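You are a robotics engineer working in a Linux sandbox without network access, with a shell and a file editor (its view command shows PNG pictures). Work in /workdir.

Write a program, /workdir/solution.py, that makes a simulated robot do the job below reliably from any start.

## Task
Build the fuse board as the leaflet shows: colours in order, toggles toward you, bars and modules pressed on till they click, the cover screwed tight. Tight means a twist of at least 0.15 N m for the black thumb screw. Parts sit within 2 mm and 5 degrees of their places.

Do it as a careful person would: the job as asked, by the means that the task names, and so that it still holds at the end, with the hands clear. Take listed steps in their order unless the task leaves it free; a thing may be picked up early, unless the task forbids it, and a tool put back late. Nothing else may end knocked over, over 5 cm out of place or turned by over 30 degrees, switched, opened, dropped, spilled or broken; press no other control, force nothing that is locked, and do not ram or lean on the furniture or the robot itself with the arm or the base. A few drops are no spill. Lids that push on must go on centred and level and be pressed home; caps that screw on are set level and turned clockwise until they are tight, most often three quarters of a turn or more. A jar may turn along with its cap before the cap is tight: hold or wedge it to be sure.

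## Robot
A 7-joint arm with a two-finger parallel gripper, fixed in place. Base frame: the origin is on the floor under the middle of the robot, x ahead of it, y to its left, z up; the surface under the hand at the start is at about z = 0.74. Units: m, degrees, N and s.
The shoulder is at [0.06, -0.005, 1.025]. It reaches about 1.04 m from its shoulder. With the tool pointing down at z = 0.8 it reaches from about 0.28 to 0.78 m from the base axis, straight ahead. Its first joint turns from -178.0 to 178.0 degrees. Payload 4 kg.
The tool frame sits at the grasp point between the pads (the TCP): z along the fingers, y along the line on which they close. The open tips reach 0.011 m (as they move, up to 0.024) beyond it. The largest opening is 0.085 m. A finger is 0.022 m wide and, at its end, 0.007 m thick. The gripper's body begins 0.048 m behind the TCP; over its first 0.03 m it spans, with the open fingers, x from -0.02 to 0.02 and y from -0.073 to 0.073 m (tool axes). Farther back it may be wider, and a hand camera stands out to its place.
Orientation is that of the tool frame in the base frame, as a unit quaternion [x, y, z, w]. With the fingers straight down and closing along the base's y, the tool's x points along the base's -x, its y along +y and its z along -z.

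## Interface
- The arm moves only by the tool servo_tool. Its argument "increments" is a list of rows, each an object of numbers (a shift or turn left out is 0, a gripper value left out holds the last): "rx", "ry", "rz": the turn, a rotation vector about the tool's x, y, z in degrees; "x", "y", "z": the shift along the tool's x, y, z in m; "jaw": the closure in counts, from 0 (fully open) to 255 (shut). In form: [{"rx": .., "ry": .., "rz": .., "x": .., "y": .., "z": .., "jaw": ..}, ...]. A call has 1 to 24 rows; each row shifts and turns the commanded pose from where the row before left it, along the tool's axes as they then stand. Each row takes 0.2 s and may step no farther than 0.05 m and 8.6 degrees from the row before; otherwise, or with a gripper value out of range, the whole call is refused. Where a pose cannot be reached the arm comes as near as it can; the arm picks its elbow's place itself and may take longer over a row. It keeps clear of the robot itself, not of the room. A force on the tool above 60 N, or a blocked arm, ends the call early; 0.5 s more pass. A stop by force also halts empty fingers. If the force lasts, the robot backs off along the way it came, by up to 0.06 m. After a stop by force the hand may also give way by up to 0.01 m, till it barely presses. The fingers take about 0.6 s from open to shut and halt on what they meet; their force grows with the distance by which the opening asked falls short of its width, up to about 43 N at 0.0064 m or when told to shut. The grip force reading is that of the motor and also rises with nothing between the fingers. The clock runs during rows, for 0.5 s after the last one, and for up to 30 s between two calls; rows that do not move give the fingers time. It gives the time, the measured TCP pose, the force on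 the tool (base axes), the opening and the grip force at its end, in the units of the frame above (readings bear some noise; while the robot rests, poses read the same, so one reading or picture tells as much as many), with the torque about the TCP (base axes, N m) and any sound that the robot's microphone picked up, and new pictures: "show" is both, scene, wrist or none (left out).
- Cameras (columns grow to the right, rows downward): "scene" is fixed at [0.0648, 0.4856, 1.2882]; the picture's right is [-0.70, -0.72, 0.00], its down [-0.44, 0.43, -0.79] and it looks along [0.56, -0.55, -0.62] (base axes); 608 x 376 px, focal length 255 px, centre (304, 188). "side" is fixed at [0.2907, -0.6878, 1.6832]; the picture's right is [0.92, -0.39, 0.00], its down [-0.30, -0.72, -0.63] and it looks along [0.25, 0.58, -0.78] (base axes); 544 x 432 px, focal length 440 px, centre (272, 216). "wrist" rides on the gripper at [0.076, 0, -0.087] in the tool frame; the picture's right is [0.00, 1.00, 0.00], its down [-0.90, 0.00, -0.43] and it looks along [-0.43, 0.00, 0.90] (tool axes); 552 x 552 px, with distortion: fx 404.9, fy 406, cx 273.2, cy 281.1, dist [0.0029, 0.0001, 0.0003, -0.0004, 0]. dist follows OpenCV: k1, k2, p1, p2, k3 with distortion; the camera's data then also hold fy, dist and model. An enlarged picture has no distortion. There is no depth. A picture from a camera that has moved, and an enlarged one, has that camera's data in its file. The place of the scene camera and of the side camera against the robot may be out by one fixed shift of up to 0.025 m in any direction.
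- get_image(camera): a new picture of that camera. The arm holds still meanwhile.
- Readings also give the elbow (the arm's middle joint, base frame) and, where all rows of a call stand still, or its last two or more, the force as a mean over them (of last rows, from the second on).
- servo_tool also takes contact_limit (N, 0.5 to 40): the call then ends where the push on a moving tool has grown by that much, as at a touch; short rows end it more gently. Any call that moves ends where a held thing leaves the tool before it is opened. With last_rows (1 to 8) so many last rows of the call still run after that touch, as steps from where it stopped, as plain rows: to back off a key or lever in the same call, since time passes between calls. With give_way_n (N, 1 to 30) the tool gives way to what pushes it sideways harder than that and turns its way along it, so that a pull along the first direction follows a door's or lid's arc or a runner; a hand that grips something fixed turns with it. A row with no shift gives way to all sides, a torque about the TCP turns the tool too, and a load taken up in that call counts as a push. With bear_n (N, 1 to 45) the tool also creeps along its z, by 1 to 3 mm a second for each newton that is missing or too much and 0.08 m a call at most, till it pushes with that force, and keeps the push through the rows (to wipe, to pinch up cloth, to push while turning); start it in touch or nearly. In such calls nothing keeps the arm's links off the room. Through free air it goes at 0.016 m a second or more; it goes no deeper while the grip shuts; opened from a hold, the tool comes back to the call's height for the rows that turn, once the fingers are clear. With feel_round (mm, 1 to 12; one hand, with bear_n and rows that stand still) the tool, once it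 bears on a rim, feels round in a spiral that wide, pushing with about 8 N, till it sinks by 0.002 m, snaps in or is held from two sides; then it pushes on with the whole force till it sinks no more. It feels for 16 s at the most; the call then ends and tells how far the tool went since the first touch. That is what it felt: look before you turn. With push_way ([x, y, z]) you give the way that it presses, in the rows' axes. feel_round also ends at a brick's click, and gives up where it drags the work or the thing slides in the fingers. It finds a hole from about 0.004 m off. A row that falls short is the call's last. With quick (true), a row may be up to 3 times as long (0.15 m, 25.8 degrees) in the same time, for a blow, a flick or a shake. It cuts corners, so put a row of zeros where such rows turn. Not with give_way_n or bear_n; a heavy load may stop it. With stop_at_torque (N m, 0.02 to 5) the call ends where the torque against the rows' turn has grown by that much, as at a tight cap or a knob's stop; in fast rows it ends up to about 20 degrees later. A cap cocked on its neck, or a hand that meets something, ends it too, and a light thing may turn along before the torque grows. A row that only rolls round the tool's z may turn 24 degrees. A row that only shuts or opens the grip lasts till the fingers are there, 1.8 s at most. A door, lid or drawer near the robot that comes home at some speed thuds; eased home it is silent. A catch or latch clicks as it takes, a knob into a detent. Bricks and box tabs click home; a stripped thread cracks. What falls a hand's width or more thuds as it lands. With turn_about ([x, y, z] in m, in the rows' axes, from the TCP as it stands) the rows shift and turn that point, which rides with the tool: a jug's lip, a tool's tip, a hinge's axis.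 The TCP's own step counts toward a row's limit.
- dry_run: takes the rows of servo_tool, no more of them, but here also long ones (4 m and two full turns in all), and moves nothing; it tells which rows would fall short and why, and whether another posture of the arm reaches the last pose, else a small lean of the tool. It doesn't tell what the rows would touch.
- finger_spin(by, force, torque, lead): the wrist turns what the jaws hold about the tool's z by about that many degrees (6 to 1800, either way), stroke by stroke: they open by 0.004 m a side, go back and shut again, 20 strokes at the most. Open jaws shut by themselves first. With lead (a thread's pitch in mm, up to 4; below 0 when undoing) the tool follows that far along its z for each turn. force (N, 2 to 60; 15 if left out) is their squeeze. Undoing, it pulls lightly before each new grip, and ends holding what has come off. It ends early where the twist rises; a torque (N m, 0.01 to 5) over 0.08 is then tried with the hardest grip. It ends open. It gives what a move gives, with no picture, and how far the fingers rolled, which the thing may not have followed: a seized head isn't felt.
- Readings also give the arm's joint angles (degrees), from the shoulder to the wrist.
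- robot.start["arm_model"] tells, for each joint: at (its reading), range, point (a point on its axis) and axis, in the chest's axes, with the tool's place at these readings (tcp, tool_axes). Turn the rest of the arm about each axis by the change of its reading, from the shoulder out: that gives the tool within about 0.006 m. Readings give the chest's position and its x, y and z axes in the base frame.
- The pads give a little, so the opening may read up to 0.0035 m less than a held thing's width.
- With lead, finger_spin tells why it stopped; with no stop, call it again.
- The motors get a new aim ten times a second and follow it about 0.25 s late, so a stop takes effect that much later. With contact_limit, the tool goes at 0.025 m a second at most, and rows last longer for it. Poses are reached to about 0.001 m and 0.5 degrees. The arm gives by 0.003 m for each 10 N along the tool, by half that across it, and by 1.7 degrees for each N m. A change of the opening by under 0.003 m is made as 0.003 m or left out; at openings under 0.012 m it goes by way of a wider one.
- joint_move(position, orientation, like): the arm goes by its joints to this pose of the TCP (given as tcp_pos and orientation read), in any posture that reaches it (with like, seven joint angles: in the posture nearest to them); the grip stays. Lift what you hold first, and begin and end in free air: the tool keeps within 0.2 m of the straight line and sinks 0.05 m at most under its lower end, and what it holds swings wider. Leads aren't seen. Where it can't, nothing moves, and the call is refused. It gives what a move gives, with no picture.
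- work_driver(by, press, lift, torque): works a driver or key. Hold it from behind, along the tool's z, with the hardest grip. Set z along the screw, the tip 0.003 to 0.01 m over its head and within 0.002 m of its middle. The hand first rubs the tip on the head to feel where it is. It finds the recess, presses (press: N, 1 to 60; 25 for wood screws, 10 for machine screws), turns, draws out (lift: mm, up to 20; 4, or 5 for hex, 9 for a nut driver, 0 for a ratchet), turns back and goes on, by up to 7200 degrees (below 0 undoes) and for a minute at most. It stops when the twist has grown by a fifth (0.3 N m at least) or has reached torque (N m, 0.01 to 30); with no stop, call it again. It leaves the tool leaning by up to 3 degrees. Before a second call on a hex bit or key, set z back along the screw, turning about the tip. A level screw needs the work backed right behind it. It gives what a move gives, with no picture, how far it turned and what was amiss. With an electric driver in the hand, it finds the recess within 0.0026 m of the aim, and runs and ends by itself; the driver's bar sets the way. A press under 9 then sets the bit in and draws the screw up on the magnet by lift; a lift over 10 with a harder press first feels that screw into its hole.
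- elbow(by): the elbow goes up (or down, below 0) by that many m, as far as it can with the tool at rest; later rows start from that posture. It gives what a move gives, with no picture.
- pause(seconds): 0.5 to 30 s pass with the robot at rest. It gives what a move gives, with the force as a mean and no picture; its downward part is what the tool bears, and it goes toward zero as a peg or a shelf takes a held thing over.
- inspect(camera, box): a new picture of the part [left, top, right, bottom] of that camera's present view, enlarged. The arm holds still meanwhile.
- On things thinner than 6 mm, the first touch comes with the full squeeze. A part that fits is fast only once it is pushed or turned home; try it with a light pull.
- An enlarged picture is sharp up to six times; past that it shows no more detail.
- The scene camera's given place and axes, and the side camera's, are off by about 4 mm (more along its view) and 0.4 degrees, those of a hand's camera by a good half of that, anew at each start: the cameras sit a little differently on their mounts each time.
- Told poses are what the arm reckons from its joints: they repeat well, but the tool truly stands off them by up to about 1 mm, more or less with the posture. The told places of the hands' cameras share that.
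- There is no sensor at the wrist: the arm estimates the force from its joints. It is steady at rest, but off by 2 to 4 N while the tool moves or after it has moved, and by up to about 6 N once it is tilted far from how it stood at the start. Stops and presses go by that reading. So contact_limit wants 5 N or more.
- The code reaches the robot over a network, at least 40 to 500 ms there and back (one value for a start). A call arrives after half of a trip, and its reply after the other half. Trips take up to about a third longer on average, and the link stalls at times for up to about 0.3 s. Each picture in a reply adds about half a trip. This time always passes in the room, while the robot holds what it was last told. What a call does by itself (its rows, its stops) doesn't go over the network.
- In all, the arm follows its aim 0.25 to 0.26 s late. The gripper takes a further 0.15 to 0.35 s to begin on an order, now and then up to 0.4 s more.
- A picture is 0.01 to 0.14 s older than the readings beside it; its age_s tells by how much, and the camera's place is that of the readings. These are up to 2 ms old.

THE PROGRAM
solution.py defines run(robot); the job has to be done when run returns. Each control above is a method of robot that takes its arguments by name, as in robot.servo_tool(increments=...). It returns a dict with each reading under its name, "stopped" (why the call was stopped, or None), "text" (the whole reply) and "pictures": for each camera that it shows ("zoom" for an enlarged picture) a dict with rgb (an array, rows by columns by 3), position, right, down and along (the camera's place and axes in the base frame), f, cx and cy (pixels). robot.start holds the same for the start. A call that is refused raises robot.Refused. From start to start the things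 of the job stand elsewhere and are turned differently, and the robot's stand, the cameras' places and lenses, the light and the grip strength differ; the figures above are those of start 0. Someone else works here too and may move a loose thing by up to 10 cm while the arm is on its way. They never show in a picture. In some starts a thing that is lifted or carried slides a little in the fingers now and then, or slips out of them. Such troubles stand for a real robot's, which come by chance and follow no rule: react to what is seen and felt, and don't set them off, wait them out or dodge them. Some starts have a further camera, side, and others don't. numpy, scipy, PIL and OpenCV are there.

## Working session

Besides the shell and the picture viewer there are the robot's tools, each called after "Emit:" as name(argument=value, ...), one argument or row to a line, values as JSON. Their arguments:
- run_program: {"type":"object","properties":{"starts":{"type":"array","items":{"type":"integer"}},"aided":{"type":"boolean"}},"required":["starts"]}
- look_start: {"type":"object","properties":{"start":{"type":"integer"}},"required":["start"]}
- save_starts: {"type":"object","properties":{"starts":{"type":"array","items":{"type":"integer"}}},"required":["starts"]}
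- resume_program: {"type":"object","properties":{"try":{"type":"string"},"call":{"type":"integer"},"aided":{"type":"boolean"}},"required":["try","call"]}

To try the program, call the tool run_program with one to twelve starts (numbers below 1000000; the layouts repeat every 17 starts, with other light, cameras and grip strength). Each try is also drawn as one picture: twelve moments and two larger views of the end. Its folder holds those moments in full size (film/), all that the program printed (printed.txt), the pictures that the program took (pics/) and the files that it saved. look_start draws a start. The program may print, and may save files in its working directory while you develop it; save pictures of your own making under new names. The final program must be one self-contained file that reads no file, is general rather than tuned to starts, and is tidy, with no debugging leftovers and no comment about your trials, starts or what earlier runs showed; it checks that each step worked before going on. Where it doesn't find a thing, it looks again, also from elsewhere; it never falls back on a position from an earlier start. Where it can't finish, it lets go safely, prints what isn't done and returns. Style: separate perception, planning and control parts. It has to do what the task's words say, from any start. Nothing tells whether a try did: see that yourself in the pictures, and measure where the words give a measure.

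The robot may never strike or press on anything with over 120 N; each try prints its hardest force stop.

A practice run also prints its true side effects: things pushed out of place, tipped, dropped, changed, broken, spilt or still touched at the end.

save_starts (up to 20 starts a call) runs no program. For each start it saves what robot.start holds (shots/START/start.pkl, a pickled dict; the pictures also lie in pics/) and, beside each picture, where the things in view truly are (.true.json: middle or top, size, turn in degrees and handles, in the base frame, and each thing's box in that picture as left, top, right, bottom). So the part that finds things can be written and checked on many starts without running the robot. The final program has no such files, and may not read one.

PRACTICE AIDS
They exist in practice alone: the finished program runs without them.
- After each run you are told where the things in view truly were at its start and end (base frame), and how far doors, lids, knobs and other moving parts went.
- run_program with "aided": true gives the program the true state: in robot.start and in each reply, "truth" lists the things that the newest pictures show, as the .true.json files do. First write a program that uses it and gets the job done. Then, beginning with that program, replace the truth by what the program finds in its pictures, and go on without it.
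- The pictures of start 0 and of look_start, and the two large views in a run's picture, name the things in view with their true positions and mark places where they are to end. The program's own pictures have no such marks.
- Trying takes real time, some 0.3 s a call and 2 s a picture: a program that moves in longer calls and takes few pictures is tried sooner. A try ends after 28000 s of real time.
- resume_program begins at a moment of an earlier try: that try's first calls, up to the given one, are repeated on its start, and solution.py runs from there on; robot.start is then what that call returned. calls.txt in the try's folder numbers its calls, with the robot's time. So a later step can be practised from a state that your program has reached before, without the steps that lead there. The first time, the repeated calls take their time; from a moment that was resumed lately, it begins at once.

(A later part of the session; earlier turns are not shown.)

```bash
cd /workdir; cat src/e_scene.py src/g_control.py
```

```text
# ======================================================================================
# Perception: the scene, and how things are found in it
# ======================================================================================

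SEARCH_AREA = ((0.15, 0.98), (-0.75, 0.65))
CONVINCING = 0.62
WIDE_REACHES = (16, 10, 6, 4, 2.5, 1.5, 0.8, 0.5)
WHOLE_AREA = Table([(x, y) for x in SEARCH_AREA[0] for y in SEARCH_AREA[1]])


def area_grid(step, area=SEARCH_AREA, heights=(TABLE_Z,)):
    return np.stack(np.meshgrid(np.arange(*area[0], step), np.arange(*area[1], step), heights, indexing="ij"), -1)


def mat_map(pictures):
    """Points on the table top, and at which of them the pictures show bare mat."""
    grid = area_grid(0.01)[:, :, 0]
    votes = np.zeros(grid.shape[:2])
    for picture in pictures:
        cells, inside = picture.cells(picture.project(grid)[0])
        inside &= picture.finger_depth.flat[cells] == np.inf
        votes += inside * np.where(picture.shades.flat[cells] == list(SHADES).index("mat"), 1, -1)
    return grid, ndimage.binary_opening(votes > 0, iterations=2)


def colour_gains(pictures):
    """The gains that undo the camera's exposure and colour cast, going by the mat."""
    mat = np.concatenate([p.small[p.shades == list(SHADES).index("mat")] for p in pictures])
    return MAT_RGB / np.median(mat, 0) if len(mat) > 1000 else np.ones(3)


def pad_kind(opening):
    """The two finger pads as the camera sees them, in the tool frame."""
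    tip, face = tip_reach(opening) / MM + 0.4, opening / 2 / MM
    outline = [(s * x - 0.3, tip - z) for s in SIDES for x, z in ((11, 37.5), (11, 3.35), (7.65, 0))]
    solids = [prism(outline, 1, (s * (face + 0.1), s * (face + 6.75)), "steel") for s in SIDES]
    for s in SIDES:
        solids.append(block((10.65, 10.75), (s * (face + 1.65), s * (face + 6.75)), (tip - 37.5, tip - 3.35), "steel"))
        solids[-1].paint = True
    return Kind("pads", Shape(solids, MM))


def camera_correction(picture):
    """Where the camera truly sits against where it is told to, from a picture of the fingers; or None."""
    kind = pad_kind(picture.opening)
    bare = Picture(picture.rgb, picture.frame, picture.focal, picture.centre, picture.tool, None)
    views = [View(bare, [], WHOLE_AREA)]
    slack = np.repeat((3 * MM, 0.004), 3)
    fits = [Fit(kind, picture.frame @ shift_mm(*offset) @ inverse(picture.frame) @ picture.tool, views, slack,
                picture.frame, (4, 3, 2, 1.2, 0.7, 0.4, 0.4))
            for offset in [(0, 0, 0), *(3 * np.r_[np.eye(3), -np.eye(3)])]]
    best = max(fits, key=lambda fit: fit.support)
    if best.support < 0.45:
        return None
    return inverse(picture.frame) @ picture.tool @ inverse(best.frame) @ picture.frame


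def orientations():
    """Turns to try: lying on each face at every heading, and a spread of all others."""
    faces = [np.eye(3), turn(X, 90), turn(X, -90), turn(Y, 90), turn(Y, -90), turn(X, 180)]
    flat = [turn(Z, yaw) @ face for face in faces for yaw in range(0, 360, 12)]
    k = np.arange(700) + 0.5
    inner, outer, a, b = np.sqrt(k / 700), np.sqrt(1 - k / 700), 2 * math.pi * k / math.sqrt(2), 2 * math.pi * k / 1.5337512
    spread = Rotation.from_quat(np.c_[inner * np.sin(a), inner * np.cos(a), outer * np.sin(b), outer * np.cos(b)])
    return np.concatenate([flat, spread.as_matrix()])


ORIENTATIONS = orientations()


def marks(kind):
    """What gives a part away: a colour, the size of its patch, and where that lies on the part."""
    if kind in MODULES:
        return [("white", 0.02, kind.shape.middle), (kind.colour, 0.006, (0, -0.01, 0.073))]
    if kind in BARS:
        return [(kind.colour, 0.012, (0, 0, 0.008))]
    return {BLANK: [("grey", 0.016, kind.shape.middle)], COMB: [("red", 0.012, (0, 0, 0.008))],
            ENTRY: [("black", 0.008, kind.shape.middle)], SCREW: [("black", 0.008, (0, 0, 0.006))]}[kind]


def blobs(views, table, colour, radius, area, count):
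    """The places where the views agree on most of a colour that nothing known accounts for."""
    grid = area_grid(0.005, area, TABLE_Z + np.array((8, 16, 24, 34, 46, 60, 76, 90)) * MM).astype(np.float32)
    total, sight = np.zeros((2, *grid.shape[:-1]), np.float32)
    for view in views:
        size = view.picture.size
        news = np.maximum(AGREES[COLOURS.index(colour), view.shades] - view.explained, 0).reshape(size, size)
        reach = 0.35 * radius * view.picture.focal / (view.picture.eye[2] - TABLE_Z)
        news = np.sqrt(cv2.GaussianBlur(news, (0, 0), reach)).ravel()
        cells, seen, _ = view.in_sight(grid)
        total += np.log(news[cells] + 0.1) * seen
        sight += seen
    merit = np.exp((total - 1.2) / (sight + 0.6)) * table.holds(grid[..., :2])
    places = []
    while len(places) < count and merit.max() > 0.3:
        places.append(grid.reshape(-1, 3)[merit.argmax()].astype(float))
        merit[((grid - places[-1]) ** 2).sum(-1) < (2.2 * radius + 0.005) ** 2] = 0
    return places


def poses_about(kind, place, anchor):
    frames = np.tile(np.eye(4), (len(ORIENTATIONS), 1, 1))
    frames[:, :3, :3], frames[:, :3, 3] = ORIENTATIONS, place - ORIENTATIONS @ anchor
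    return frames


def standing_poses(kind, area, step, yaws, height=TABLE_Z):
    places = area_grid(step, area, (height,)).reshape(-1, 3)
    frames = np.tile(np.eye(4), (len(yaws), len(places), 1, 1))
    for frame, yaw in zip(frames, yaws):
        frame[:, :3, :3], frame[:, :3, 3] = turn(Z, yaw), places - turn(Z, yaw) @ (kind.shape.middle * (1, 1, 0))
    return frames.reshape(-1, 4, 4)


def around(point, reach):
    return [(value - reach, value + reach) for value in point[:2]]


def best_of(fits):
    return max(fits, key=lambda fit: fit.score, default=None)


def look_alikes(kind):
    """Turns after which a part looks nearly, but not quite, the same."""
    turns = {ENTRY: [turn(Y, angle) for angle in (90, 180, 270)], BLANK: [turn(X, 180)]}.get(kind, [])
    turns = [turn(Z, 180)] if kind in MODULES else turns
    return [pose(kind.shape.middle - rotation @ kind.shape.middle, rotation) for rotation in turns]


def plausible(fit, support=0.33):
    return fit is not None and fit.sight > 0.25 and fit.agreement > 0.4 and fit.support > support and fit.marked > 0.3


class Scene:
    """The table and the things on it, as far as they are known."""

    def __init__(self):
        self.table = WHOLE_AREA
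        self.case, self.cover, self.comb = Thing(CASE), Thing(COVER), Thing(COMB)
        self.module_tray, self.cover_tray, self.leaflet = Thing(MODULE_TRAY), Thing(COVER_TRAY), Thing(LEAFLET)
        self.large = [self.case, self.module_tray, self.cover_tray, self.cover, self.leaflet]
        self.parts = [self.comb] + [Thing(kind) for kind in MODULES + BARS + [BLANK] * 2 + [ENTRY] * 4 + [SCREW] * 2]
        self.things = self.large + self.parts

    def others(self, *left_out):
        return [t for t in self.things if t.frame is not None and t not in left_out]

    def obstacles(self, *left_out):
        return sum((thing.boxes for thing in self.others(*left_out)), Boxes.none())

    def hidden(self, eye, points, *left_out):
        rays = points - eye
        return self.obstacles(*left_out).crossed(eye, rays, np.ones(len(rays))).any(1)

    def views(self, pictures, *left_out):
        return [View(picture, self.others(*left_out), self.table) for picture in pictures]

    def take_stock(self, pictures, area=SEARCH_AREA):
        """Looks for every thing that has no known place: the large ones, those in nests, then the rest."""
        for thing in self.large:
            if thing.frame is None:
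                self._accept(thing, self._find_in_nest(thing, pictures) or self._find_large(thing, pictures, area), 0.25)
        for thing in self.parts:
            if thing.frame is None:
                self._accept(thing, self._find_in_nest(thing, pictures))
        for support, count in ((0.42, 2), (0.33, 4)):
            for thing in self.parts:
                if thing.frame is None and thing.kind not in (SCREW, ENTRY):
                    self._accept(thing, self._find_part(thing, pictures, area, count), support)
            self._find_black_parts(pictures, area, support)

    @staticmethod
    def _accept(thing, fit, support=0.33):
        if plausible(fit, support):
            thing.frame, thing.fit = fit.frame, fit

    def can_rest(self, thing, frame):
        """Whether a thing could lie there: not in the air, in the table or within something else."""
        corners = carry(frame, thing.shape.hull)
        lowest, middle = corners[:, 2].min() - TABLE_Z, carry(frame, thing.shape.middle)
        inner = carry(frame, thing.shape.filling)
        buried = sum(other.shape.holds(carry(inverse(other.frame), inner)).mean() for other in self.others(thing)
                     if np.linalg.norm(other.middle - middle) < other.shape.radius + thing.shape.radius)
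        touching = thing.shape.boxes.clearance(frame, self.obstacles(thing))[0] < 6 * MM
        return lowest > -6 * MM and buried < 0.15 and (lowest < 0.03 or touching) and self.table.holds(middle[:2])

    def likeliest(self, thing, fits):
        return next((fit for fit in sorted(fits, key=lambda fit: -fit.score) if self.can_rest(thing, fit.frame)), None)

    def refine(self, thing, pictures):
        """Fits a thing afresh in close pictures of where it was last seen; None if it is not there."""
        kind, views = thing.kind, self.views(pictures, thing)
        if kind in (CASE, COVER):
            slack = STANDING if kind is CASE else FREE
            fits = [Fit(kind, thing.frame, views, slack), Fit(kind, thing.frame, views, slack, reaches=WIDE_REACHES)]
            return self.likeliest(thing, [fit for fit in fits if plausible(fit, 0.4)])
        fit = Fit(kind, thing.frame, views)
        if not plausible(fit, CONVINCING):
            frames = np.concatenate([poses_about(kind, thing.middle, kind.shape.middle), [thing.frame]])
            fit = self.likeliest(thing, [fit] + search(kind, frames, views, 0.004 + 0.08 * kind.shape.radius, 14))
        if fit is not None:
            fit = best_of([fit] + [Fit(kind, fit.frame @ twin, views) for twin in look_alikes(kind)])
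        return fit if plausible(fit, 0.42) else None

    def touch_up(self, pictures, *left_out):
        """Improves the poses of the other parts that these pictures happen to show well."""
        for thing in self.others(*left_out, *self.large):
            if not thing.seated and sum(picture.shows(thing.middle) for picture in pictures) > 1:
                fit = Fit(thing.kind, thing.frame, self.views(pictures, thing), FREE / 5)
                if plausible(fit, CONVINCING) and fit.sight > 0.8:
                    thing.frame = fit.frame

    def nests(self, kind):
        """The poses in which the trays hold things of a kind."""
        if kind in MODULES or kind is BLANK:
            tray, spots = self.module_tray, [shift_mm(x, y, 9) @ turned(Z, yaw) for x, y, _ in MODULE_NESTS for yaw in (0, 180)]
        else:
            tray, spots = self.cover_tray, {ENTRY: [shift_mm(x, 0, 9) for x in ENTRY_NESTS],
                                            COVER: [shift_mm(0, 133, 9)]}.get(kind, [])
        return [] if tray.frame is None else [tray.frame @ spot for spot in spots]

    def _find_in_nest(self, thing, pictures):
        kind, frames = thing.kind, np.array(self.nests(thing.kind))
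        if not len(frames):
            return None
        views = self.views(pictures, thing)
        best = np.argsort(-likeness(kind, frames, views, Aspects.COUNT, 2 * MM))[:2]
        fit = self.likeliest(thing, [Fit(kind, frame, views, NESTED) for frame in frames[best]])
        return fit if plausible(fit, 0.42) and fit.marked > 0.45 and fit.news > 0.15 else None

    def _find_large(self, thing, pictures, area):
        kind, views = thing.kind, self.views(pictures, thing)
        yaws = (-100, -90, -80) if kind is LEAFLET else range(0, 360, 15)
        frames = standing_poses(kind, area, 0.04, yaws)
        if kind is not LEAFLET:
            frames = frames[self.table.holds(frames[:, :2, 3], 0.05)]
        fits = search(kind, frames, views, 0.02, 8, standing=True, keep=3)
        if kind is LEAFLET:
            likeliest = distinct(kind, frames, likeness(kind, frames, views, 96, 0.012), 14, 0.03)
            fits += [Fit(kind, frame, views, STANDING, reaches=WIDE_REACHES) for frame in frames[likeliest]]
        half_turn = pose(kind.shape.middle) @ turned(Z, 180) @ pose(-kind.shape.middle)
        if kind is not LEAFLET:
            fits.append(Fit(kind, best_of(fits).frame @ half_turn, views, STANDING))
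        return Fit(kind, best_of(fits).frame, views, FREE if kind is COVER else STANDING)

    def _find_part(self, thing, pictures, area, count):
        kind, views = thing.kind, self.views(pictures, thing)
        fits = []
        for colour, radius, anchor in marks(kind):
            for place in blobs(views, self.table, colour, radius, area, count):
                fits += search(kind, poses_about(kind, place, anchor), views, radius * 0.6, 14, keep=3)
        return self.likeliest(thing, [fit for fit in fits if plausible(fit)])

    def _find_black_parts(self, pictures, area, support):
        """Screws and entries look much alike: each dark spot goes to the kind that fits it better."""
        missing = [t for t in self.parts if t.frame is None and t.kind in (SCREW, ENTRY)]
        if not missing:
            return
        views, fits = self.views(pictures), []
        for place in blobs(views, self.table, "black", 0.008, area, len(missing) + 2):
            for kind in (SCREW, ENTRY):
                fits += search(kind, poses_about(kind, place, marks(kind)[0][2]), views, 0.005, 14, keep=2)
        for fit in sorted(fits, key=lambda fit: -fit.score):
            thing = next((t for t in missing if t.kind is fit.kind and t.frame is None), None)
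            middle = carry(fit.frame, fit.kind.shape.middle)
            if thing is not None and self.can_rest(thing, fit.frame) and all(
                    np.linalg.norm(t.middle - middle) > 0.016 for t in missing if t.frame is not None):
                self._accept(thing, fit, support)


# ======================================================================================
# Control: the hand and its camera
# ======================================================================================

JAW_STEP = 0.334 * MM
MOST_ROWS = 24


class Setback(Exception):
    """Something did not go as planned; the step may be tried again."""


class Lost(Setback):
    """The held thing has left the hand."""


class Hand:
    """Moves the tool by poses, and keeps the latest readings."""

    def __init__(self, robot):
        self.robot, self.hold = robot, None
        self.clicks = 0
        self.note(robot.start)
        self.aim = self.tool

    def note(self, reply):
        self.tool = pose(reply["tcp_pos"], Rotation.from_quat(reply["orientation"]).as_matrix())
        self.opening, self.force = reply["gripper_width"], np.array(reply["wrist_force"])
        self.stopped, self.text = reply.get("stopped"), reply.get("text", "")
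        self.clicks += "click" in str(reply.get("sound", "")).lower()
        if self.hold:
            self.hold.thing.frame = self.tool @ self.hold.frame
        return reply

    def servo(self, tools, opening=None, **options):
        """Steps through commanded poses; False if the arm stopped or fell short."""
        for first in range(0, len(tools), MOST_ROWS):
            rows = []
            for tool in tools[first:first + MOST_ROWS]:
                step = twist(inverse(self.aim) @ tool)
                rows.append(dict(zip(("x", "y", "z", "rx", "ry", "rz"), np.r_[step[:3], np.degrees(step[3:])].tolist())))
                self.aim = tool
            if opening is not None:
                rows[0]["jaw"] = int(np.clip(round((FULL_OPENING - opening) / JAW_STEP), 0, 255))
            self.note(self.robot.servo_tool(increments=rows, **options))
            if self.stopped or "bear_n" in options:
                self.aim = self.tool
            self.check_hold()
            if self.stopped:
                return False
        return True

    def anchor(self):
        """In free air the commanded pose is close to the measured one; True if it was thought to be."""
        distance, angle = gap(self.aim, self.tool)
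        if distance > 2 * MM or angle > 1:
            self.aim = self.tool
        return self.aim is not self.tool

    def check_hold(self):
        if self.hold and self.opening < self.hold.width - 5.5 * MM:
            self.hold = None
            raise Lost("it slipped out of the fingers")

    def line(self, goal, step=0.015, **options):
        """Goes straight to a commanded pose."""
        start = self.aim
        change = twist(inverse(start) @ goal)
        count = math.ceil(max(np.linalg.norm(change[:3]) / step, np.linalg.norm(change[3:]) / 0.1, 1e-3))
        return self.servo([start @ untwist(change * (k + 1) / count) for k in range(count)], **options)

    def feel(self, shift, limit=8.0, step=0.004, **options):
        """Moves by a shift in the base frame until something pushes back; True if nothing did."""
        return self.line(pose(shift) @ self.aim, step, contact_limit=limit, **options)

    def steer(self, goal, stages, limit=8.0):
        """Goes to a goal in stages, each of which takes out some of the error that the last one left."""
        way = goal[:3, 3] - self.tool[:3, 3]
        offset = np.eye(4)
        for k in range(1, stages + 1):
            mark = pose(way * (k / stages - 1)) @ goal
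            if not self.line(mark @ offset, 0.004, contact_limit=limit):
                return False
            offset = untwist(0.6 * twist(inverse(self.tool) @ mark)) @ offset
        return True

    def follow(self, corners, opening=None, pace=1.0):
        """Travels by way of the corners of a route; False if it did not get to the last one."""
        starts = [self.aim] + corners[:-1]
        tools = np.concatenate([sweep(a, b, 0.034 * pace, 7.5 * pace, eased=True) for a, b in zip(starts, corners)])
        if not self.servo(tools, opening):
            return False
        if not self.anchor() and gap(self.tool, corners[-1])[0] < 0.02:
            self.line(corners[-1], 0.008)
            self.anchor()
        distance, angle = gap(self.tool, corners[-1])
        return distance < 4 * MM and angle < 2.5

    def jump(self, goal, joints):
        """Goes by the joints, which also sets the arm's posture."""
        try:
            self.note(self.robot.joint_move(position=goal[:3, 3].tolist(), like=joints.tolist(),
                                            orientation=Rotation.from_matrix(goal[:3, :3]).as_quat().tolist()))
        except self.robot.Refused:
            return False
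        self.aim = self.tool if self.stopped else goal
        self.check_hold()
        return not self.stopped

    def set_opening(self, opening):
        self.servo([self.aim], opening)

    def release(self, opening):
        self.hold = None
        self.set_opening(opening)


class Camera:
    """Takes enlarged pictures with the hand's camera, and corrects its told place."""

    def __init__(self, hand):
        self.hand, self.correction, self.gains = hand, np.eye(4), 1.0
        self.lens = hand.robot.start["pictures"]["wrist"]
        self.told_mount, self.mounts = inverse(hand.tool) @ self.told(self.lens), []

    @staticmethod
    def told(data):
        left, _, right = np.linalg.svd(np.c_[data["right"], data["down"], data["along"]])
        return pose(data["position"], left @ right)

    @property
    def mount(self):
        return self.told_mount @ self.correction

    def snap(self, target=None, radius=None):
        """A picture of the whole view, or of so much of it as shows a sphere round the target."""
        size = len(self.lens["rgb"])
        middle, half = np.full(2, size / 2), size // 2
        if target is not None:
            local = carry(inverse(self.hand.tool @ self.mount), target)
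            middle = local[:2] / max(local[2], 0.02) * self.lens["f"] + (self.lens["cx"], self.lens["cy"])
            half = int(np.clip(radius / max(local[2], 0.02) * self.lens["f"], size / 10, size // 2))
        left, top = (int(value) for value in np.clip(middle - half, 0, size - 2 * half))
        data = self.hand.robot.inspect(camera="wrist", box=[left, top, left + 2 * half, top + 2 * half])["pictures"]["zoom"]
        told = self.told(data)
        self.mounts.append(twist(inverse(self.hand.tool) @ told))
        self.told_mount = untwist(np.median(self.mounts[:15], 0))
        return Picture(np.ascontiguousarray(data["rgb"]), told @ self.correction, data["f"], (data["cx"] - 0.5, data["cy"] - 0.5),
                       told @ inverse(self.told_mount), self.hand.opening, self.gains)
```

```bash
cd /workdir; cat src/h_job.py dev/hooks.py dev/x1.py dev/lib.py dev/t_plan.py dev/t_survey.py dev/mont.py
```

```text
# ======================================================================================
# Control: going, looking and handling
# ======================================================================================

STAND_OFF = 0.035
IN_HAND = np.array([0.004, 0.0003, 0.004, 0.01, 0.15, 0.01])
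CASE_SLACK = np.array([0.003, 0.003, 0.0006, 0.002, 0.002, 0.02])


class Worker:
    """Looks for things, takes them up and sets them down."""

    def __init__(self, robot):
        self.hand, self.arm, self.scene = Hand(robot), Arm(robot.start), Scene()
        self.camera, self.router = Camera(self.hand), Router(self.arm, self.scene)
        self.planner = Planner(self.router)

    # ---- going

    def travel(self, goal, opening=None, low=False):
        hand = self.hand
        widest = max(hand.opening, opening or 0)
        corners = self.router.route(hand.aim, goal, widest, hand.hold, low)
        if corners is None:
            raise Setback("no clear way")
        if not hand.follow(corners, opening, 0.5 if low else 1.0):
            raise Setback("the arm fell short")

    def overhead(self, bearing, radius, height, slant):
        """The tool pose that has the camera at this place, looking down and outward by the slant."""
        camera = pose(turn(Z, bearing) @ (radius, 0, height) + ARM_AXIS, turn(Z, bearing) @ turn(Y, -slant) @ np.c_[-Y, -X, -Z])
        return camera @ inverse(self.camera.mount)

    # ---- looking

    def survey(self):
        """Sweeps the camera over the whole table, and takes stock of what is on it."""
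        hand, camera = self.hand, self.camera
        side = 1 if hand.tool[1, 3] > 0 else -1
        stations = ([(side * bearing, 0.44, 1.17, 3) for bearing in (45, 22, 0, -22, -45)]
                    + [(side * bearing, 0.69, 1.15, 0) for bearing in (-42, -21, 0, 21, 42)] + [(0, 0.56, 1.17, 26)])
        first = self.overhead(*stations[0])
        hand.jump(first, self.arm.postures(first)[0][0])
        pictures = []
        for station in stations:
            hand.follow([self.overhead(*station)], FULL_OPENING)
            pictures.append(camera.snap())
        self.calibrate(pictures)
        pictures = [Picture(p.rgb, p.frame @ camera.correction, p.focal, p.centre, p.tool, p.opening, camera.gains) for p in pictures]
        grid, bare = mat_map(pictures[:-1])
        self.scene.table = Table(grid[bare][:, :2])
        self.scene.take_stock(pictures)

    def calibrate(self, pictures):
        """Finds the camera's colour cast from the mat, and its true place from the finger pads."""
        self.camera.gains = colour_gains(pictures)
        for bearing in (0, 25, -25):
            self.hand.follow(list(unpolar([math.radians(bearing), 0.36, 0.95, 0, 0, 0])), 0.045)
            self.hand.set_opening(0.045)
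            correction = camera_correction(self.camera.snap(carry(self.hand.tool, (0, 0, 0.005)), 0.04))
            if correction is not None:
                self.camera.correction = correction
                return

    def examine(self, thing, count=3):
        """Looks closely at a thing from several sides; returns the pictures."""
        pictures = []
        for tool in self.router.viewpoints(thing, self.camera.mount, self.hand.aim, count):
            self.travel(tool, FULL_OPENING)
            pictures.append(self.camera.snap(thing.middle, thing.shape.radius + 0.018))
        fit = self.scene.refine(thing, pictures)
        if fit is None:
            thing.frame = None
            raise Setback("it is not where it was")
        thing.frame = fit.frame
        self.scene.touch_up(pictures, thing)
        return pictures

    def feel_hold(self, picture):
        """Finds how the held thing truly sits in the fingers."""
        hold = self.hand.hold
        thing, views = hold.thing, self.scene.views([picture], hold.thing)
        pads = picture.tool @ pose((0, 0, 0.01))
        guesses = [picture.tool @ shift_mm(x, 0, z) @ hold.frame for x, z in ((0, 0), (2.5, 0), (-2.5, 0), (0, 3))]
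        fit = best_of([Fit(thing.kind, guess, views, IN_HAND, pads) for guess in guesses])
        hold.frame, thing.frame = inverse(picture.tool) @ fit.as_seen_in(picture), fit.as_seen_in(picture)
        return fit

    # ---- handling

    def pick(self, thing, grip, opening, pictures):
        """Takes a thing by a grip, after a last look from just above it."""
        hand, frame, width = self.hand, grip.frames[0], grip.widths[0]
        self.travel(backed(thing.frame @ frame, STAND_OFF), opening)
        picture = self.camera.snap(thing.middle, thing.shape.radius + 0.012)
        fit = Fit(thing.kind, thing.frame, self.scene.views(pictures + [picture], thing), FREE / 4)
        tool = fit.as_seen_in(picture) @ frame
        thing.frame = fit.frame
        if opening - width < 3 * MM:
            self.scoop(tool)
        else:
            hand.line(backed(tool, 0.026), 0.005)
            hand.steer(tool, 2)
        hand.set_opening(max(width - 8 * MM, 0))
        if not -5 * MM < hand.opening - width < 2.5 * MM:
            hand.set_opening(opening)
            hand.line(backed(hand.aim, STAND_OFF))
            raise Setback("the fingers did not close on it")
        held = inverse(hand.tool) @ tool @ inverse(frame)
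        held[1, 3] = inverse(frame)[1, 3]
        hand.hold = Hold(thing, held, width)
        hand.line(raised(hand.aim, 0.012 if thing.kind is CASE else 0.03), 0.008)

    def scoop(self, tool):
        """Gets the fingers round a thing that barely fits: one finger goes down beside it and pushes it along."""
        hand = self.hand
        pivot = pose((0, FULL_OPENING / 2, tip_reach(FULL_OPENING)))

        def canted(aside, angle):
            return tool @ pose((0, aside, 0)) @ pivot @ turned(X, angle) @ inverse(pivot)

        hand.line(backed(canted(3 * MM, 10), 0.025), 0.005)
        hand.steer(canted(3 * MM, 10), 2)
        offset = hand.aim @ inverse(canted(3 * MM, 10))
        steps = [(1, 10), (-1, 10), (-2.5, 10), (-3, 8), (-3.5, 6), (-4, 4), (-4.5, 2), (-5, 0)]
        hand.servo([offset @ canted(aside * MM, angle) for aside, angle in steps], contact_limit=10)

    def put_down(self, frame):
        """Lowers the held thing to a pose until it touches, lets go and draws back."""
        hand, hold = self.hand, self.hand.hold
        tool = frame @ inverse(hold.frame)
        self.travel(raised(tool, 0.012), low=hold.thing.kind is CASE)
        hand.feel(-0.009 * Z, 10)
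        hand.feel(-0.006 * Z, 6, 0.6 * MM)
        self.let_go()

    def let_go(self):
        hand, hold = self.hand, self.hand.hold
        hand.release(self.planner.widest(hand.tool, hold.width, self.router.obstacles(hold.thing)))
        hand.line(backed(hand.aim, STAND_OFF), 0.01)
        hand.anchor()


# ======================================================================================
# The job
# ======================================================================================

class Builder(Worker):
    """Builds the board, step by step."""

    def square_case(self):
        case = self.scene.case
        pictures = self.examine(case, 2)
        grips, obstacles = grips_of(CASE), self.router.obstacles(case)
        place = self.planner.case_places()[0]
        costs = grips.costs + sum(self.planner.hand_costs(frame, grips, obstacles) for frame in (case.frame, place))
        grip = grips[costs.argmin()]
        self.pick(case, grip, opened(grip.widths[0], 7 * MM), pictures)
        self.put_down(place)
        self.examine(case, 3)

    def fit_part(self, seat):
        for _ in range(5):
            thing = next(t for t in self.scene.things if t.kind is seat.kind and not t.seated)
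            pictures = self.examine(thing)
            grip, opening = self.planner.choose_grip(thing, seat)
            self.pick(thing, grip, opening, pictures)
            self.feel_hold(self.camera.snap(thing.middle, thing.shape.radius + 0.006))
            frame, home = self.planner.destination(self.hand.hold, seat)
            if not home:
                self.put_down(frame)
                continue
            self.insert(seat, inverse(self.scene.case.frame) @ frame)
            thing.seated = seat
            return

    def line_up(self, place, height):
        """Hovers with the held thing over its place in the case; returns the tool pose for home."""
        hand, case, thing = self.hand, self.scene.case, self.hand.hold.thing
        self.travel(raised(case.frame @ place @ inverse(hand.hold.frame), height))
        picture = self.camera.snap(thing.middle, max(thing.shape.radius + 0.02, 0.06))
        self.feel_hold(picture)
        fit = Fit(CASE, case.frame, self.scene.views([picture], case), CASE_SLACK, case.frame @ place)
        return fit.as_seen_in(picture) @ place @ inverse(hand.hold.frame)

    def insert(self, seat, place):
        hand = self.hand
        tool = self.line_up(place, seat.depth + 0.012)
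        hand.line(raised(tool, seat.depth + 0.008), 0.004)
        hand.steer(raised(tool, seat.depth + 0.001), 2)
        hand.feel(-(seat.depth + 0.006) * Z, 7, 0.002)
        for force in (12, 22, 32, 42):
            hand.servo([hand.aim] * 8, bear_n=force, push_way=(-hand.tool[2, :3]).tolist())
        hand.servo([hand.aim] * 6, bear_n=2, push_way=(-hand.tool[2, :3]).tolist())
        self.let_go()

    def build(self):
        self.survey()
        self.square_case()
        for seat in leaflet_steps(self.scene.case):
            self.fit_part(seat)


def run(robot):
    Builder(robot).build()


# ---------------------------------------------------------------- dev hooks
import pickle,sys,time,traceback,os
cv2.setNumThreads(1)
np.set_printoptions(precision=1,suppress=True,linewidth=200)
LOG=open('log.txt','w',buffering=1); DEV=dict(calls=0,ref=None,t=0,npic=0,b=None)
KN={'stopped','text','time','tcp_pos','orientation','wrist_force','moment','gripper_width','grip_force','joint angles','elbow','chest position','chest axes','pictures','mean force',"joints allow a turn about the tool's z of",'truth'}
def log(*a): print(*a,file=LOG)
def six(T): t=twist(T); return np.r_[t[:3]*1000,np.degrees(t[3:])].round(1)
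def ypr(T): return None if T is None else np.r_[T[:3,3]*1000,Rotation.from_matrix(T[:3,:3]).as_euler('ZYX',degrees=True)].round(1)
class Spy:
    def __init__(s,r): s._r=r; s.start=r.start; s.Refused=r.Refused
    def __getattr__(s,n):
        f=getattr(s._r,n)
        def g(**k):
            DEV['calls']+=1
            try: r=f(**k)
            except s.Refused as e: log('   REFUSED',n,e); raise
            DEV['last']=r
            if n=='inspect': DEV['npic']+=1; return r
            DEV['t']=r.get('time')
            if 'tcp_pos' not in r: log('   ',n,r.get('text')); return r
            T=pose(r['tcp_pos'],Rotation.from_quat(r['orientation']).as_matrix()); b=DEV['b']
            e=six(inverse(b.hand.aim)@T) if b else 0
            rel='' if DEV['ref'] is None else 'rel'+str(np.r_[b.scene.case.frame[:3,:3].T@(T-DEV['ref'])[:3,3]*1000].round(1))
            log(f"   #{DEV['calls']} {r['time']:.0f}s {n[:5]}{len(k.get('increments',[]))}",{a:v for a,v in k.items() if a not in('increments','position','orientation','like','push_way')} or '',(T[:3,3]*1000).round(1),f'e{np.linalg.norm(e[:3]):.1f}/{np.linalg.norm(e[3:]):.1f}',rel,'F',r['wrist_force'],'M',r['moment'],f"w{r['gripper_width']*1000:.1f}",('q'+str(np.round(r['joint angles']).astype(int))) if len(k)<2 or n!='servo_tool' else '',(r['stopped'] or '')[:60],{a:v for a,v in r.items() if a not in KN} or '')
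            if DEV.get('text') and 'bear_n' in k: log(r['text'])
            return r
        return g
def fs(f): return 'None' if f is None else f'{ypr(f.frame)} sight{f.sight:.1f} agr{f.agreement:.2f} new{f.news:.2f} sup{f.support:.2f} mk{f.marked:.2f}'
def hook(cls,name,before=None,after=None):
    if not hasattr(cls,name): return
    f=getattr(cls,name)
    def g(self,*a,**k):
        if before: before(self,*a,**k)
        try: r=f(self,*a,**k)
        except Setback as e: log(' SETBACK in',name,':',e); raise
        if after: after(self,r,*a,**k)
        return r
    setattr(cls,name,g)
def state(b): return dict(frames=[t.frame for t in b.scene.things],seated=[None if t.seated is None else (t.seated.kind.name,t.seated.place) for t in b.scene.things],table=b.scene.table.planes,corr=b.camera.correction,gains=b.camera.gains,aim=b.hand.aim,start={k:v for k,v in DEV['start'].items() if k!='pictures'},lens={k:v for k,v in b.camera.lens.items() if k!='rgb'},mount=b.camera.told_mount)
def dump(b): pickle.dump(state(b),open(f"state{DEV['calls']}.pkl",'wb'))
def keep(b,p,*a,**k):
    os.makedirs('p',exist_ok=True); p.n=DEV['calls']; sc=DEV['b'].scene; h=DEV['b'].hand.hold
    pickle.dump(dict(png=cv2.imencode('.png',p.rgb,[cv2.IMWRITE_PNG_COMPRESSION,1])[1],args=(p.frame,p.focal,p.centre,p.tool,p.opening,p.gains),frames=[t.frame for t in sc.things],table=sc.table.planes,hold=h and (sc.things.index(h.thing),h.frame)),open(f"p/{p.n}.pkl",'wb'))
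def step(b,seat):
    DEV['ref']=None; log(f"== {seat.kind.name} {seat.place[0,3]*1000:.0f} call {DEV['calls']} t {DEV['t']} cpu {time.process_time():.0f} pics {DEV['npic']}"); dump(b)
hook(Camera,'snap',None,keep)
hook(Builder,'fit_part',step)
hook(Builder,'square_case',lambda b:(log('== case call',DEV['calls']),dump(b)))
hook(Worker,'survey',None,lambda b,r,*a,**k:[log('  ',t.kind.name,ypr(t.frame)) for t in b.scene.things]+[log('corr',six(b.camera.correction))])
hook(Scene,'refine',None,lambda s,r,t,p:log(' refine',t.kind.name,[q.n for q in p],ypr(t.frame),'->',fs(r)))
hook(Worker,'pick',lambda b,t,g,o,*a:log(' pick',t.kind.name,ypr(g.frames[0]),f'w{g.widths[0]*1000:.0f} c{g.costs[0]:.1f} open{o*1000:.0f} lean{lean(t.frame@g.frames[0]):.0f}'))
def _h0(b,*a,**k): DEV['h']=b.hand.hold.frame.copy()
hook(Worker,'feel_hold',_h0,lambda b,r,*a,**k:log(' hold',DEV['calls'],six(b.hand.hold.frame@inverse(DEV['h'])),'' if r is None else f'sup{r.support:.2f} agr{r.agreement:.2f} spread{(r.spread[:3]*1000).round(2).tolist()}'))
hook(Worker,'put_down',lambda b,f,*a,**k:log(' put_down',ypr(f),f'lean{lean(f@inverse(b.hand.hold.frame)):.0f}'))
def _lu(b,r,place,*a,**k):
    DEV['ref']=r; log(' line_up',six(inverse(b.scene.case.frame@place)@r@b.hand.hold.frame),f'lean{lean(r):.0f}')
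hook(Builder,'line_up',None,_lu)
def restore(robot,path):
    s=pickle.load(open(path,'rb')); robot.start=dict(s['start'],**{k:v for k,v in robot.start.items() if k!='pictures'}); robot.start['pictures']={'wrist':dict(s['lens'],rgb=np.zeros((552,552,3),np.uint8))}
    DEV['start']=robot.start; b=DEV['b']=Builder(robot); b.camera.correction,b.camera.gains,b.camera.told_mount,b.hand.aim=s['corr'],s['gains'],s['mount'],s['aim']
    b.camera.mounts=[twist(s['mount'])]*15; b.scene.table=Table([(0,0),(0,1),(1,0)]); b.scene.table.planes=s['table']; b.seats=getattr(b,'seats',None) or leaflet_steps(b.scene.case)
    for t,f,z in zip(b.scene.things,s['frames'],s['seated']):
        t.frame=f; t.seated=z and min((q for q in b.seats if q.kind.name==z[0]),key=lambda q:abs(q.place[0,3]-z[1][0,3]))
    DEV['calls']=int(path.split('state')[-1][:-4]); return b
def run(robot):
    robot=Spy(robot); DEV['start']=robot.start
    try: main(robot)
    except Exception: log(traceback.format_exc()); print(traceback.format_exc()[-300:])
    import resource; log('END calls',DEV['calls'],'t',DEV['t'],'cpu',round(time.process_time()),'pics',DEV['npic'],'MB',resource.getrusage(0).ru_maxrss//1024)
def main(robot):
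    b=DEV['b']=Builder(robot); b.build()
def main(robot):
    b=restore(robot,'/workdir/runs/012_start25/state48.pkl'); DEV['text']=True
    b.fit_part(b.seats[0]); DEV['text']=False
    for s in b.seats[6:11]: b.fit_part(s)
import sys,glob,time,pickle,os; sys.path.insert(0,'/workdir/dev')
os.environ['OMP_NUM_THREADS']=os.environ['OPENBLAS_NUM_THREADS']='1'
for _f in sorted(glob.glob('/workdir/src/*.py')): exec(compile(open(_f).read(),_f,'exec'))
from mont import load,mont
cv2.setNumThreads(1)
np.set_printoptions(precision=2,suppress=True,linewidth=170)
def told(p):
    U,_,W=np.linalg.svd(np.c_[p['right'],p['down'],p['along']]); return pose(p['position'],U@W)
def mount(S): return untwist(np.mean([twist(inverse(p['tool'])@told(p)) for p in S if 'tool' in p],0))
def pic(p,M,C=np.eye(4),gains=1.0): return Picture(p['rgb'],told(p)@C,p['f'],(p['cx']-.5,p['cy']-.5),told(p)@inverse(M),p['width'],gains)
def overlay(p,items,sc=1,view=None,im=None):
    im=cv2.resize(p.rgb if im is None else im,None,fx=sc,fy=sc,interpolation=cv2.INTER_CUBIC)
    for k,T in items:
        i,_=visible_edges(k.shape,carry(inverse(T),p.eye)); P=carry(T,k.shape.edge_points[i])
        if view is not None: P=P[view.in_sight(P)[1]]
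        for u in (p.project(P)[0]+.5)*sc-.5:
            if abs(u).max()<5000: cv2.circle(im,tuple((u*16).round().astype(int)),12,(255,0,255),-1,cv2.LINE_AA,4)
    return im
def shade_im(p): return cv2.resize(np.array([v[0] for v in SHADES.values()],np.uint8)[p.shades],None,fx=2,fy=2,interpolation=cv2.INTER_NEAREST)
def ypr(T): return np.r_[T[:3,3]*1000,Rotation.from_matrix(T[:3,:3]).as_euler('ZYX',degrees=True)].round(1)
exec(open('/workdir/dev/lib.py').read())
def scene(st):
    sc=Scene(); F=pickle.load(open(f'/tmp/frames{st}.pkl','rb'))
    for t,f in zip(sc.things,F): t.frame=f
    sc.table=Table([(0.26,-0.7),(0.26,0.55),(1,0.55),(1,-0.7)]); return sc
def desc(T): v=polar(T); return f'r{v[1]:.2f} lean{lean(T):.0f} roll{math.degrees(v[5]):.0f}'
if __name__=='__main__':
  start=pickle.load(open('/workdir/shots/0/start.pkl','rb')); arm=Arm(start)
  for st in eval(sys.argv[1]):
    sc=scene(st); ro=Router(arm,sc); pl=Planner(ro); t0=time.time()
    pc=pl.case_places(); print(st,'case',ypr(sc.case.frame)[[0,1,3]],'->',ypr(pc[0])[:2],len(pc),round(time.time()-t0,1)); sc.case.frame=pc[0]
    done=[]
    for seat in leaflet_steps(sc.case):
        th=next(t for t in sc.things if t.kind is seat.kind and t not in done); done.append(th); line=''; t0=time.time(); n=0
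        if th.frame is None: continue
        line=f'{th.kind.name} {(th.middle[:2]*1000).round()} tilt{angle_between(th.frame[:3,2],Z):.0f}: '
        for n in range(4):
            g=pl.choose_grip(th,seat)
            if g is None: line+='NO GRIP'; n=9; break
            g,op=g; line+=f'[w{g.widths[0]*1000:.0f} c{g.costs[0]:.1f} {desc(th.frame@g.frames[0])}'
            h=Hold(th,inverse(g.frames[0]),g.widths[0]); f,home=pl.destination(h,seat)
            if f is None: line+='NO DEST'; n=9; break
            line+=f' -> {"seat" if home else (f[:2,3]*1000).round()} {desc(f@g.frames[0])}] '; th.frame=f
            if home: break
        th.frame=seat.frame
        if len(sys.argv)>2 or n>1 or (n==1 and 'tilt0' in line and 0): print('   ',line,round(time.time()-t0,1))
exec(open('/workdir/dev/lib.py').read())
import json
def truth(st):
    t=json.load(open(glob.glob(f'/workdir/shots/{st%17}/pics/*scene.true.json')[0])); return t if isinstance(t,list) else t['things']
def survey(st):
    S=load('0',f'start{st}'); M=mount(S); t=time.time(); C=camera_correction(pic(S[12],M)); t1=time.time()
    if C is None: print('NO CORRECTION'); C=np.eye(4)
    P=[pic(p,M,C) for p in S[1:11]]; g=colour_gains(P); P=[pic(p,M,C,g) for p in S[1:12]]
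    sc=Scene(); grid,bare=mat_map(P[:10]); sc.table=Table(grid[bare][:,:2]); sc.take_stock(P)
    print(st,'C',twist(C)[:3]*1000,np.degrees(twist(C)[3:]),'t',round(t1-t,1),round(time.time()-t1,1))
    return sc,P
def report(st,sc,verbose):
    tr=truth(st)
    for th in sc.things:
        f=getattr(th,'fit',None) if th.frame is not None else None; e=''; bad=th.frame is None
        c=[k for k in tr if all(w in k['name'] for w in th.kind.name.split()) and th.kind not in (COVER_TRAY,)]
        if c and f:
            mid=carry(f.frame,th.shape.middle); k=min(c,key=lambda k:np.linalg.norm(mid-k['centre'])); d=np.linalg.norm(mid-k['centre'])*1000; tl=angle_between(f.frame[:3,2],Z)-k.get('tilt',0)
            e=f'err {d:.1f} tilt {tl:.0f}'; bad|=d>4 or abs(tl)>8
        if f: bad|=f.support<0.42
        if verbose or bad: print('  ','BAD' if bad else '   ',th.kind.name.ljust(20),'none' if f is None else f'{ypr(f.frame)} sight {f.sight:.1f} agr {f.agreement:.2f} new {f.news:.2f} sup {f.support:.2f} mk {f.marked:.2f} {e}')
if __name__=='__main__':
    for st in eval(sys.argv[1]):
        sc,P=survey(st); report(st,sc,len(sys.argv)>2)
        pickle.dump([t.frame for t in sc.things],open(f'/tmp/frames{st}.pkl','wb'))
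        V=sc.views(P)
        cv2.imwrite(f'/workdir/v/s{st}.png',np.hstack([overlay(P[i],[(t.kind,t.frame) for t in sc.others()],1,V[i]) for i in ((3,6,1,8) if P[0].eye[1]<0 else (1,8,3,6))])[...,::-1])
import pickle,sys,cv2,numpy as np
def load(run,st=''):
    import glob
    return pickle.load(open(glob.glob(f'/workdir/runs/{run}*{st}/shots.pkl')[0],'rb'))
def mont(ims,cols,out,scale=1.0,rot=False):
    ims=[cv2.resize(np.ascontiguousarray(i[::-1,::-1] if rot else i),None,fx=scale,fy=scale,interpolation=cv2.INTER_CUBIC if scale>1 else cv2.INTER_AREA) for i in ims]
    h=max(i.shape[0] for i in ims); w=max(i.shape[1] for i in ims)
    ims=[np.pad(i,((0,h-i.shape[0]),(0,w-i.shape[1]),(0,0))) for i in ims]
    while len(ims)%cols: ims.append(np.zeros_like(ims[0]))
    cv2.imwrite(out,np.vstack([np.hstack(ims[i:i+cols]) for i in range(0,len(ims),cols)])[...,::-1])
if __name__=='__main__':
    S=load(sys.argv[1]); idx=eval(sys.argv[2]); 
    mont([S[i]['rgb'] for i in idx],int(sys.argv[3]),'/workdir/v/a.png',float(sys.argv[4]) if len(sys.argv)>4 else 1,len(sys.argv)>5)
```

```bash
cd /workdir; ls runs; ls runs/013_start25 | head -30; ls runs/013_start25/film; ls /tmp/frames*.pkl; tail -30 runs/013_start25/log.txt | cut -c1-220; ls start0/pics
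```

```text
002_start0
003_start4
004_start0
005_start0
006_start0
006_start1
007_start3
008_start0
008_start15
008_start4
009_start17
009_start18
009_start19
009_start20
009_start21
009_start22
009_start23
009_start24
009_start25
010_start26
010_start27
010_start28
010_start29
010_start30
010_start31
010_start32
010_start33
011_start25
012_start25
013_start25
calls.txt
film
film.png
log.txt
p
pics
printed.txt
solution.py
state108.pkl
state139.pkl
state171.pkl
state201.pkl
state48.pkl
state77.pkl
00_0s.png
01_26s.png
02_58s.png
03_89s.png
04_115s.png
05_146s.png
06_175s.png
07_220s.png
08_261s.png
09_328s.png
10_385s.png
11_460s.png
/tmp/frames17.pkl
/tmp/frames18.pkl
/tmp/frames19.pkl
/tmp/frames20.pkl
/tmp/frames21.pkl
/tmp/frames22.pkl
/tmp/frames23.pkl
/tmp/frames24.pkl
/tmp/frames25.pkl
/tmp/frames26.pkl
/tmp/frames27.pkl
/tmp/frames28.pkl
/tmp/frames29.pkl
/tmp/frames30.pkl
/tmp/frames31.pkl
/tmp/frames32.pkl
/tmp/frames33.pkl
   #203 403s servo1  [618.9 253.9 901.1] e0.9/0.5  F [0.1, -1.0, -0.3] M [0.27, -0.07, 0.08] w85.2 q[ 29  54  31  53 -38  87 -68]  
   #205 408s servo21  [595.  304.4 897. ] e0.9/0.7  F [-1.0, -0.4, -2.1] M [-0.1, -0.19, 0.25] w85.2 q[46 61 27 40 -5 93 -2]  
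   #207 413s servo21  [545.7 272.9 886.8] e0.7/0.5  F [-0.6, -3.4, -2.0] M [0.36, -0.12, 0.5] w85.2 q[ 61  34  25 106  33  24  48]  
 refine blue breaker [204, 206, 208] [604.6 269.2 750.3 -90.   -0.    0. ] -> [604.7 269.3 750.4 -90.   -0.    0. ] sight2.9 agr0.81 new0.66 sup0.71 mk0.93
 pick blue breaker [  5.2   0.   66.4   0.    0.  180. ] w45 c0.5 open61 lean0
   #209 419s servo24  [585.5 267.6 863.2] e0.4/0.6  F [-0.8, -2.6, -0.4] M [0.24, -0.01, 0.22] w61.2 q[ 51  46  37  82 -24  52 -34]  
   #210 422s servo12  [605.  264.2 851.6] e0.4/0.3  F [-0.7, -1.0, 0.4] M [0.05, -0.2, 0.14] w61.2 q[ 47  56  47  67 -40  73 -91]  
   #212 423s servo2  [604.5 263.9 842.1] e0.9/0.4  F [-0.5, -1.3, -0.2] M [0.11, -0.1, -0.02] w61.2 q[ 46  56  47  67 -40  72 -91]  
   #213 425s servo4 {'contact_limit': 8.0} [604.6 264.3 829.4] e0.2/0.4  F [-0.5, -1.1, -0.3] M [0.02, -0.11, 0.11] w61.2   
   #214 426s servo4 {'contact_limit': 8.0} [604.5 265.3 816.9] e0.8/0.7  F [-0.3, -0.7, 0.9] M [0.07, -0.1, 0.06] w61.2   
   #215 428s servo1  [604.3 264.5 816.6] e0.1/0.7  F [-0.7, -1.0, 0.3] M [0.1, -0.09, 0.08] w45.3 q[ 47  59  47  69 -42  70 -90]  
   #216 429s servo4  [604.4 264.  846.6] e0.5/0.6  F [-0.3, -2.3, -2.7] M [0.22, -0.06, -0.06] w45.3 q[ 47  56  48  67 -40  73 -91]  
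 hold 217 [ 0.9 -0.1  0.5 -0.  -0.1 -0.1] sup0.71 agr0.69 spread[0.33, 0.21, 0.34]
   #218 435s servo24  [521.2 -35.7 913.2] e2.7/0.4  F [-1.5, -0.6, -1.2] M [0.12, -0.24, 0.25] w45.3 q[ 28  36  53  96 -31  65 -56]  
   #219 436s servo1  [518.9 -34.5 914. ] e0.2/0.4  F [0.0, 0.1, -1.8] M [-0.15, 0.02, 0.14] w45.3 q[ 29  35  53  96 -31  64 -56]  
 hold 220 [-0.  -0.   0.1  0.   0.   0.1] sup0.71 agr0.69 spread[0.33, 0.21, 0.34]
 line_up [-0.2 -0.2 -0.1  0.  -0.  -0. ] lean0
   #221 437s servo2  [518.3 -34.8 910.4] e0.6/0.3 rel[ 0.2 -0.3 78.5] F [0.2, 0.7, -1.1] M [-0.13, 0.05, 0.04] w45.3 q[ 28  36  52  97 -31  64 -56]  
   #222 438s servo1 {'contact_limit': 8.0} [518.1 -34.4 906.2] e0.6/0.3 rel[-0.2 -0.5 74.3] F [-0.1, 0.3, -0.8] M [-0.08, -0.07, 0.04] w45.3   
   #223 439s servo1 {'contact_limit': 8.0} [518.7 -34.6 903.4] e0.2/0.5 rel[-0.   0.1 71.5] F [-0.6, 0.1, -0.6] M [0.05, -0.06, 0.13] w45.3   
   #224 444s servo24 {'contact_limit': 7} [518.9 -34.6 855.2] e0.3/0.4 rel[ 0.1  0.4 23.3] F [0.6, -3.4, -0.5] M [0.13, 0.02, 0.1] w45.3   
   #225 447s servo14 {'contact_limit': 7} [518.8 -35.1 837.1] e9.9/0.1 rel[0.6 0.3 5.2] F [0.6, -2.0, 0.7] M [0.04, 0.14, 0.08] w45.3  stopped in row 12: the force on the tool changed by as much  {'stopped in row 12': "t
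   #226 449s servo8 {'bear_n': 12} [518.8 -34.7 835.3] e1.8/0.1 rel[0.2 0.3 3.4] F [-0.9, -2.8, 11.0] M [0.09, 0.19, 0.01] w45.3   
   #227 451s servo8 {'bear_n': 22} [518.6 -34.9 831.3] e4.0/0.1 rel[ 0.4  0.1 -0.6] F [-4.0, -2.5, 20.7] M [0.11, 0.08, 0.03] w45.3   {'heard': 'snap'}
   #228 453s servo8 {'bear_n': 32} [518.7 -35.1 831.2] e0.2/0.1 rel[ 0.6  0.2 -0.7] F [-5.3, -2.3, 28.5] M [0.15, 0.39, 0.11] w45.3   
   #229 456s servo8 {'bear_n': 42} [518.7 -35.2 831.1] e0.1/0.2 rel[ 0.7  0.2 -0.8] F [-8.9, -1.5, 40.6] M [0.24, 0.5, -0.06] w45.3   
   #230 457s servo6 {'bear_n': 2} [518.6 -34.6 831.3] e0.6/0.4 rel[ 0.1  0.1 -0.6] F [1.8, -3.8, -0.3] M [0.06, -0.14, 0.02] w45.3   
   #231 459s servo1  [518.2 -33.7 830.5] e1.3/0.2 rel[-0.8 -0.3 -1.4] F [-0.3, -0.6, 0.6] M [-0.02, -0.13, -0.01] w61.2 q[ 26  42  48 102 -38  53 -51]  
   #232 460s servo4  [518.  -33.9 865.8] e1.0/0.2 rel[-0.6 -0.5 33.9] F [0.0, -0.7, -0.4] M [-0.01, 0.09, -0.01] w61.2 q[ 27  39  50 100 -35  58 -53]  
END calls 232 t 459.9 cpu 12 pics 36 MB 188
000_scene.json
000_scene.png
000_side.json
000_side.png
000_wrist.json
000_wrist.png
```

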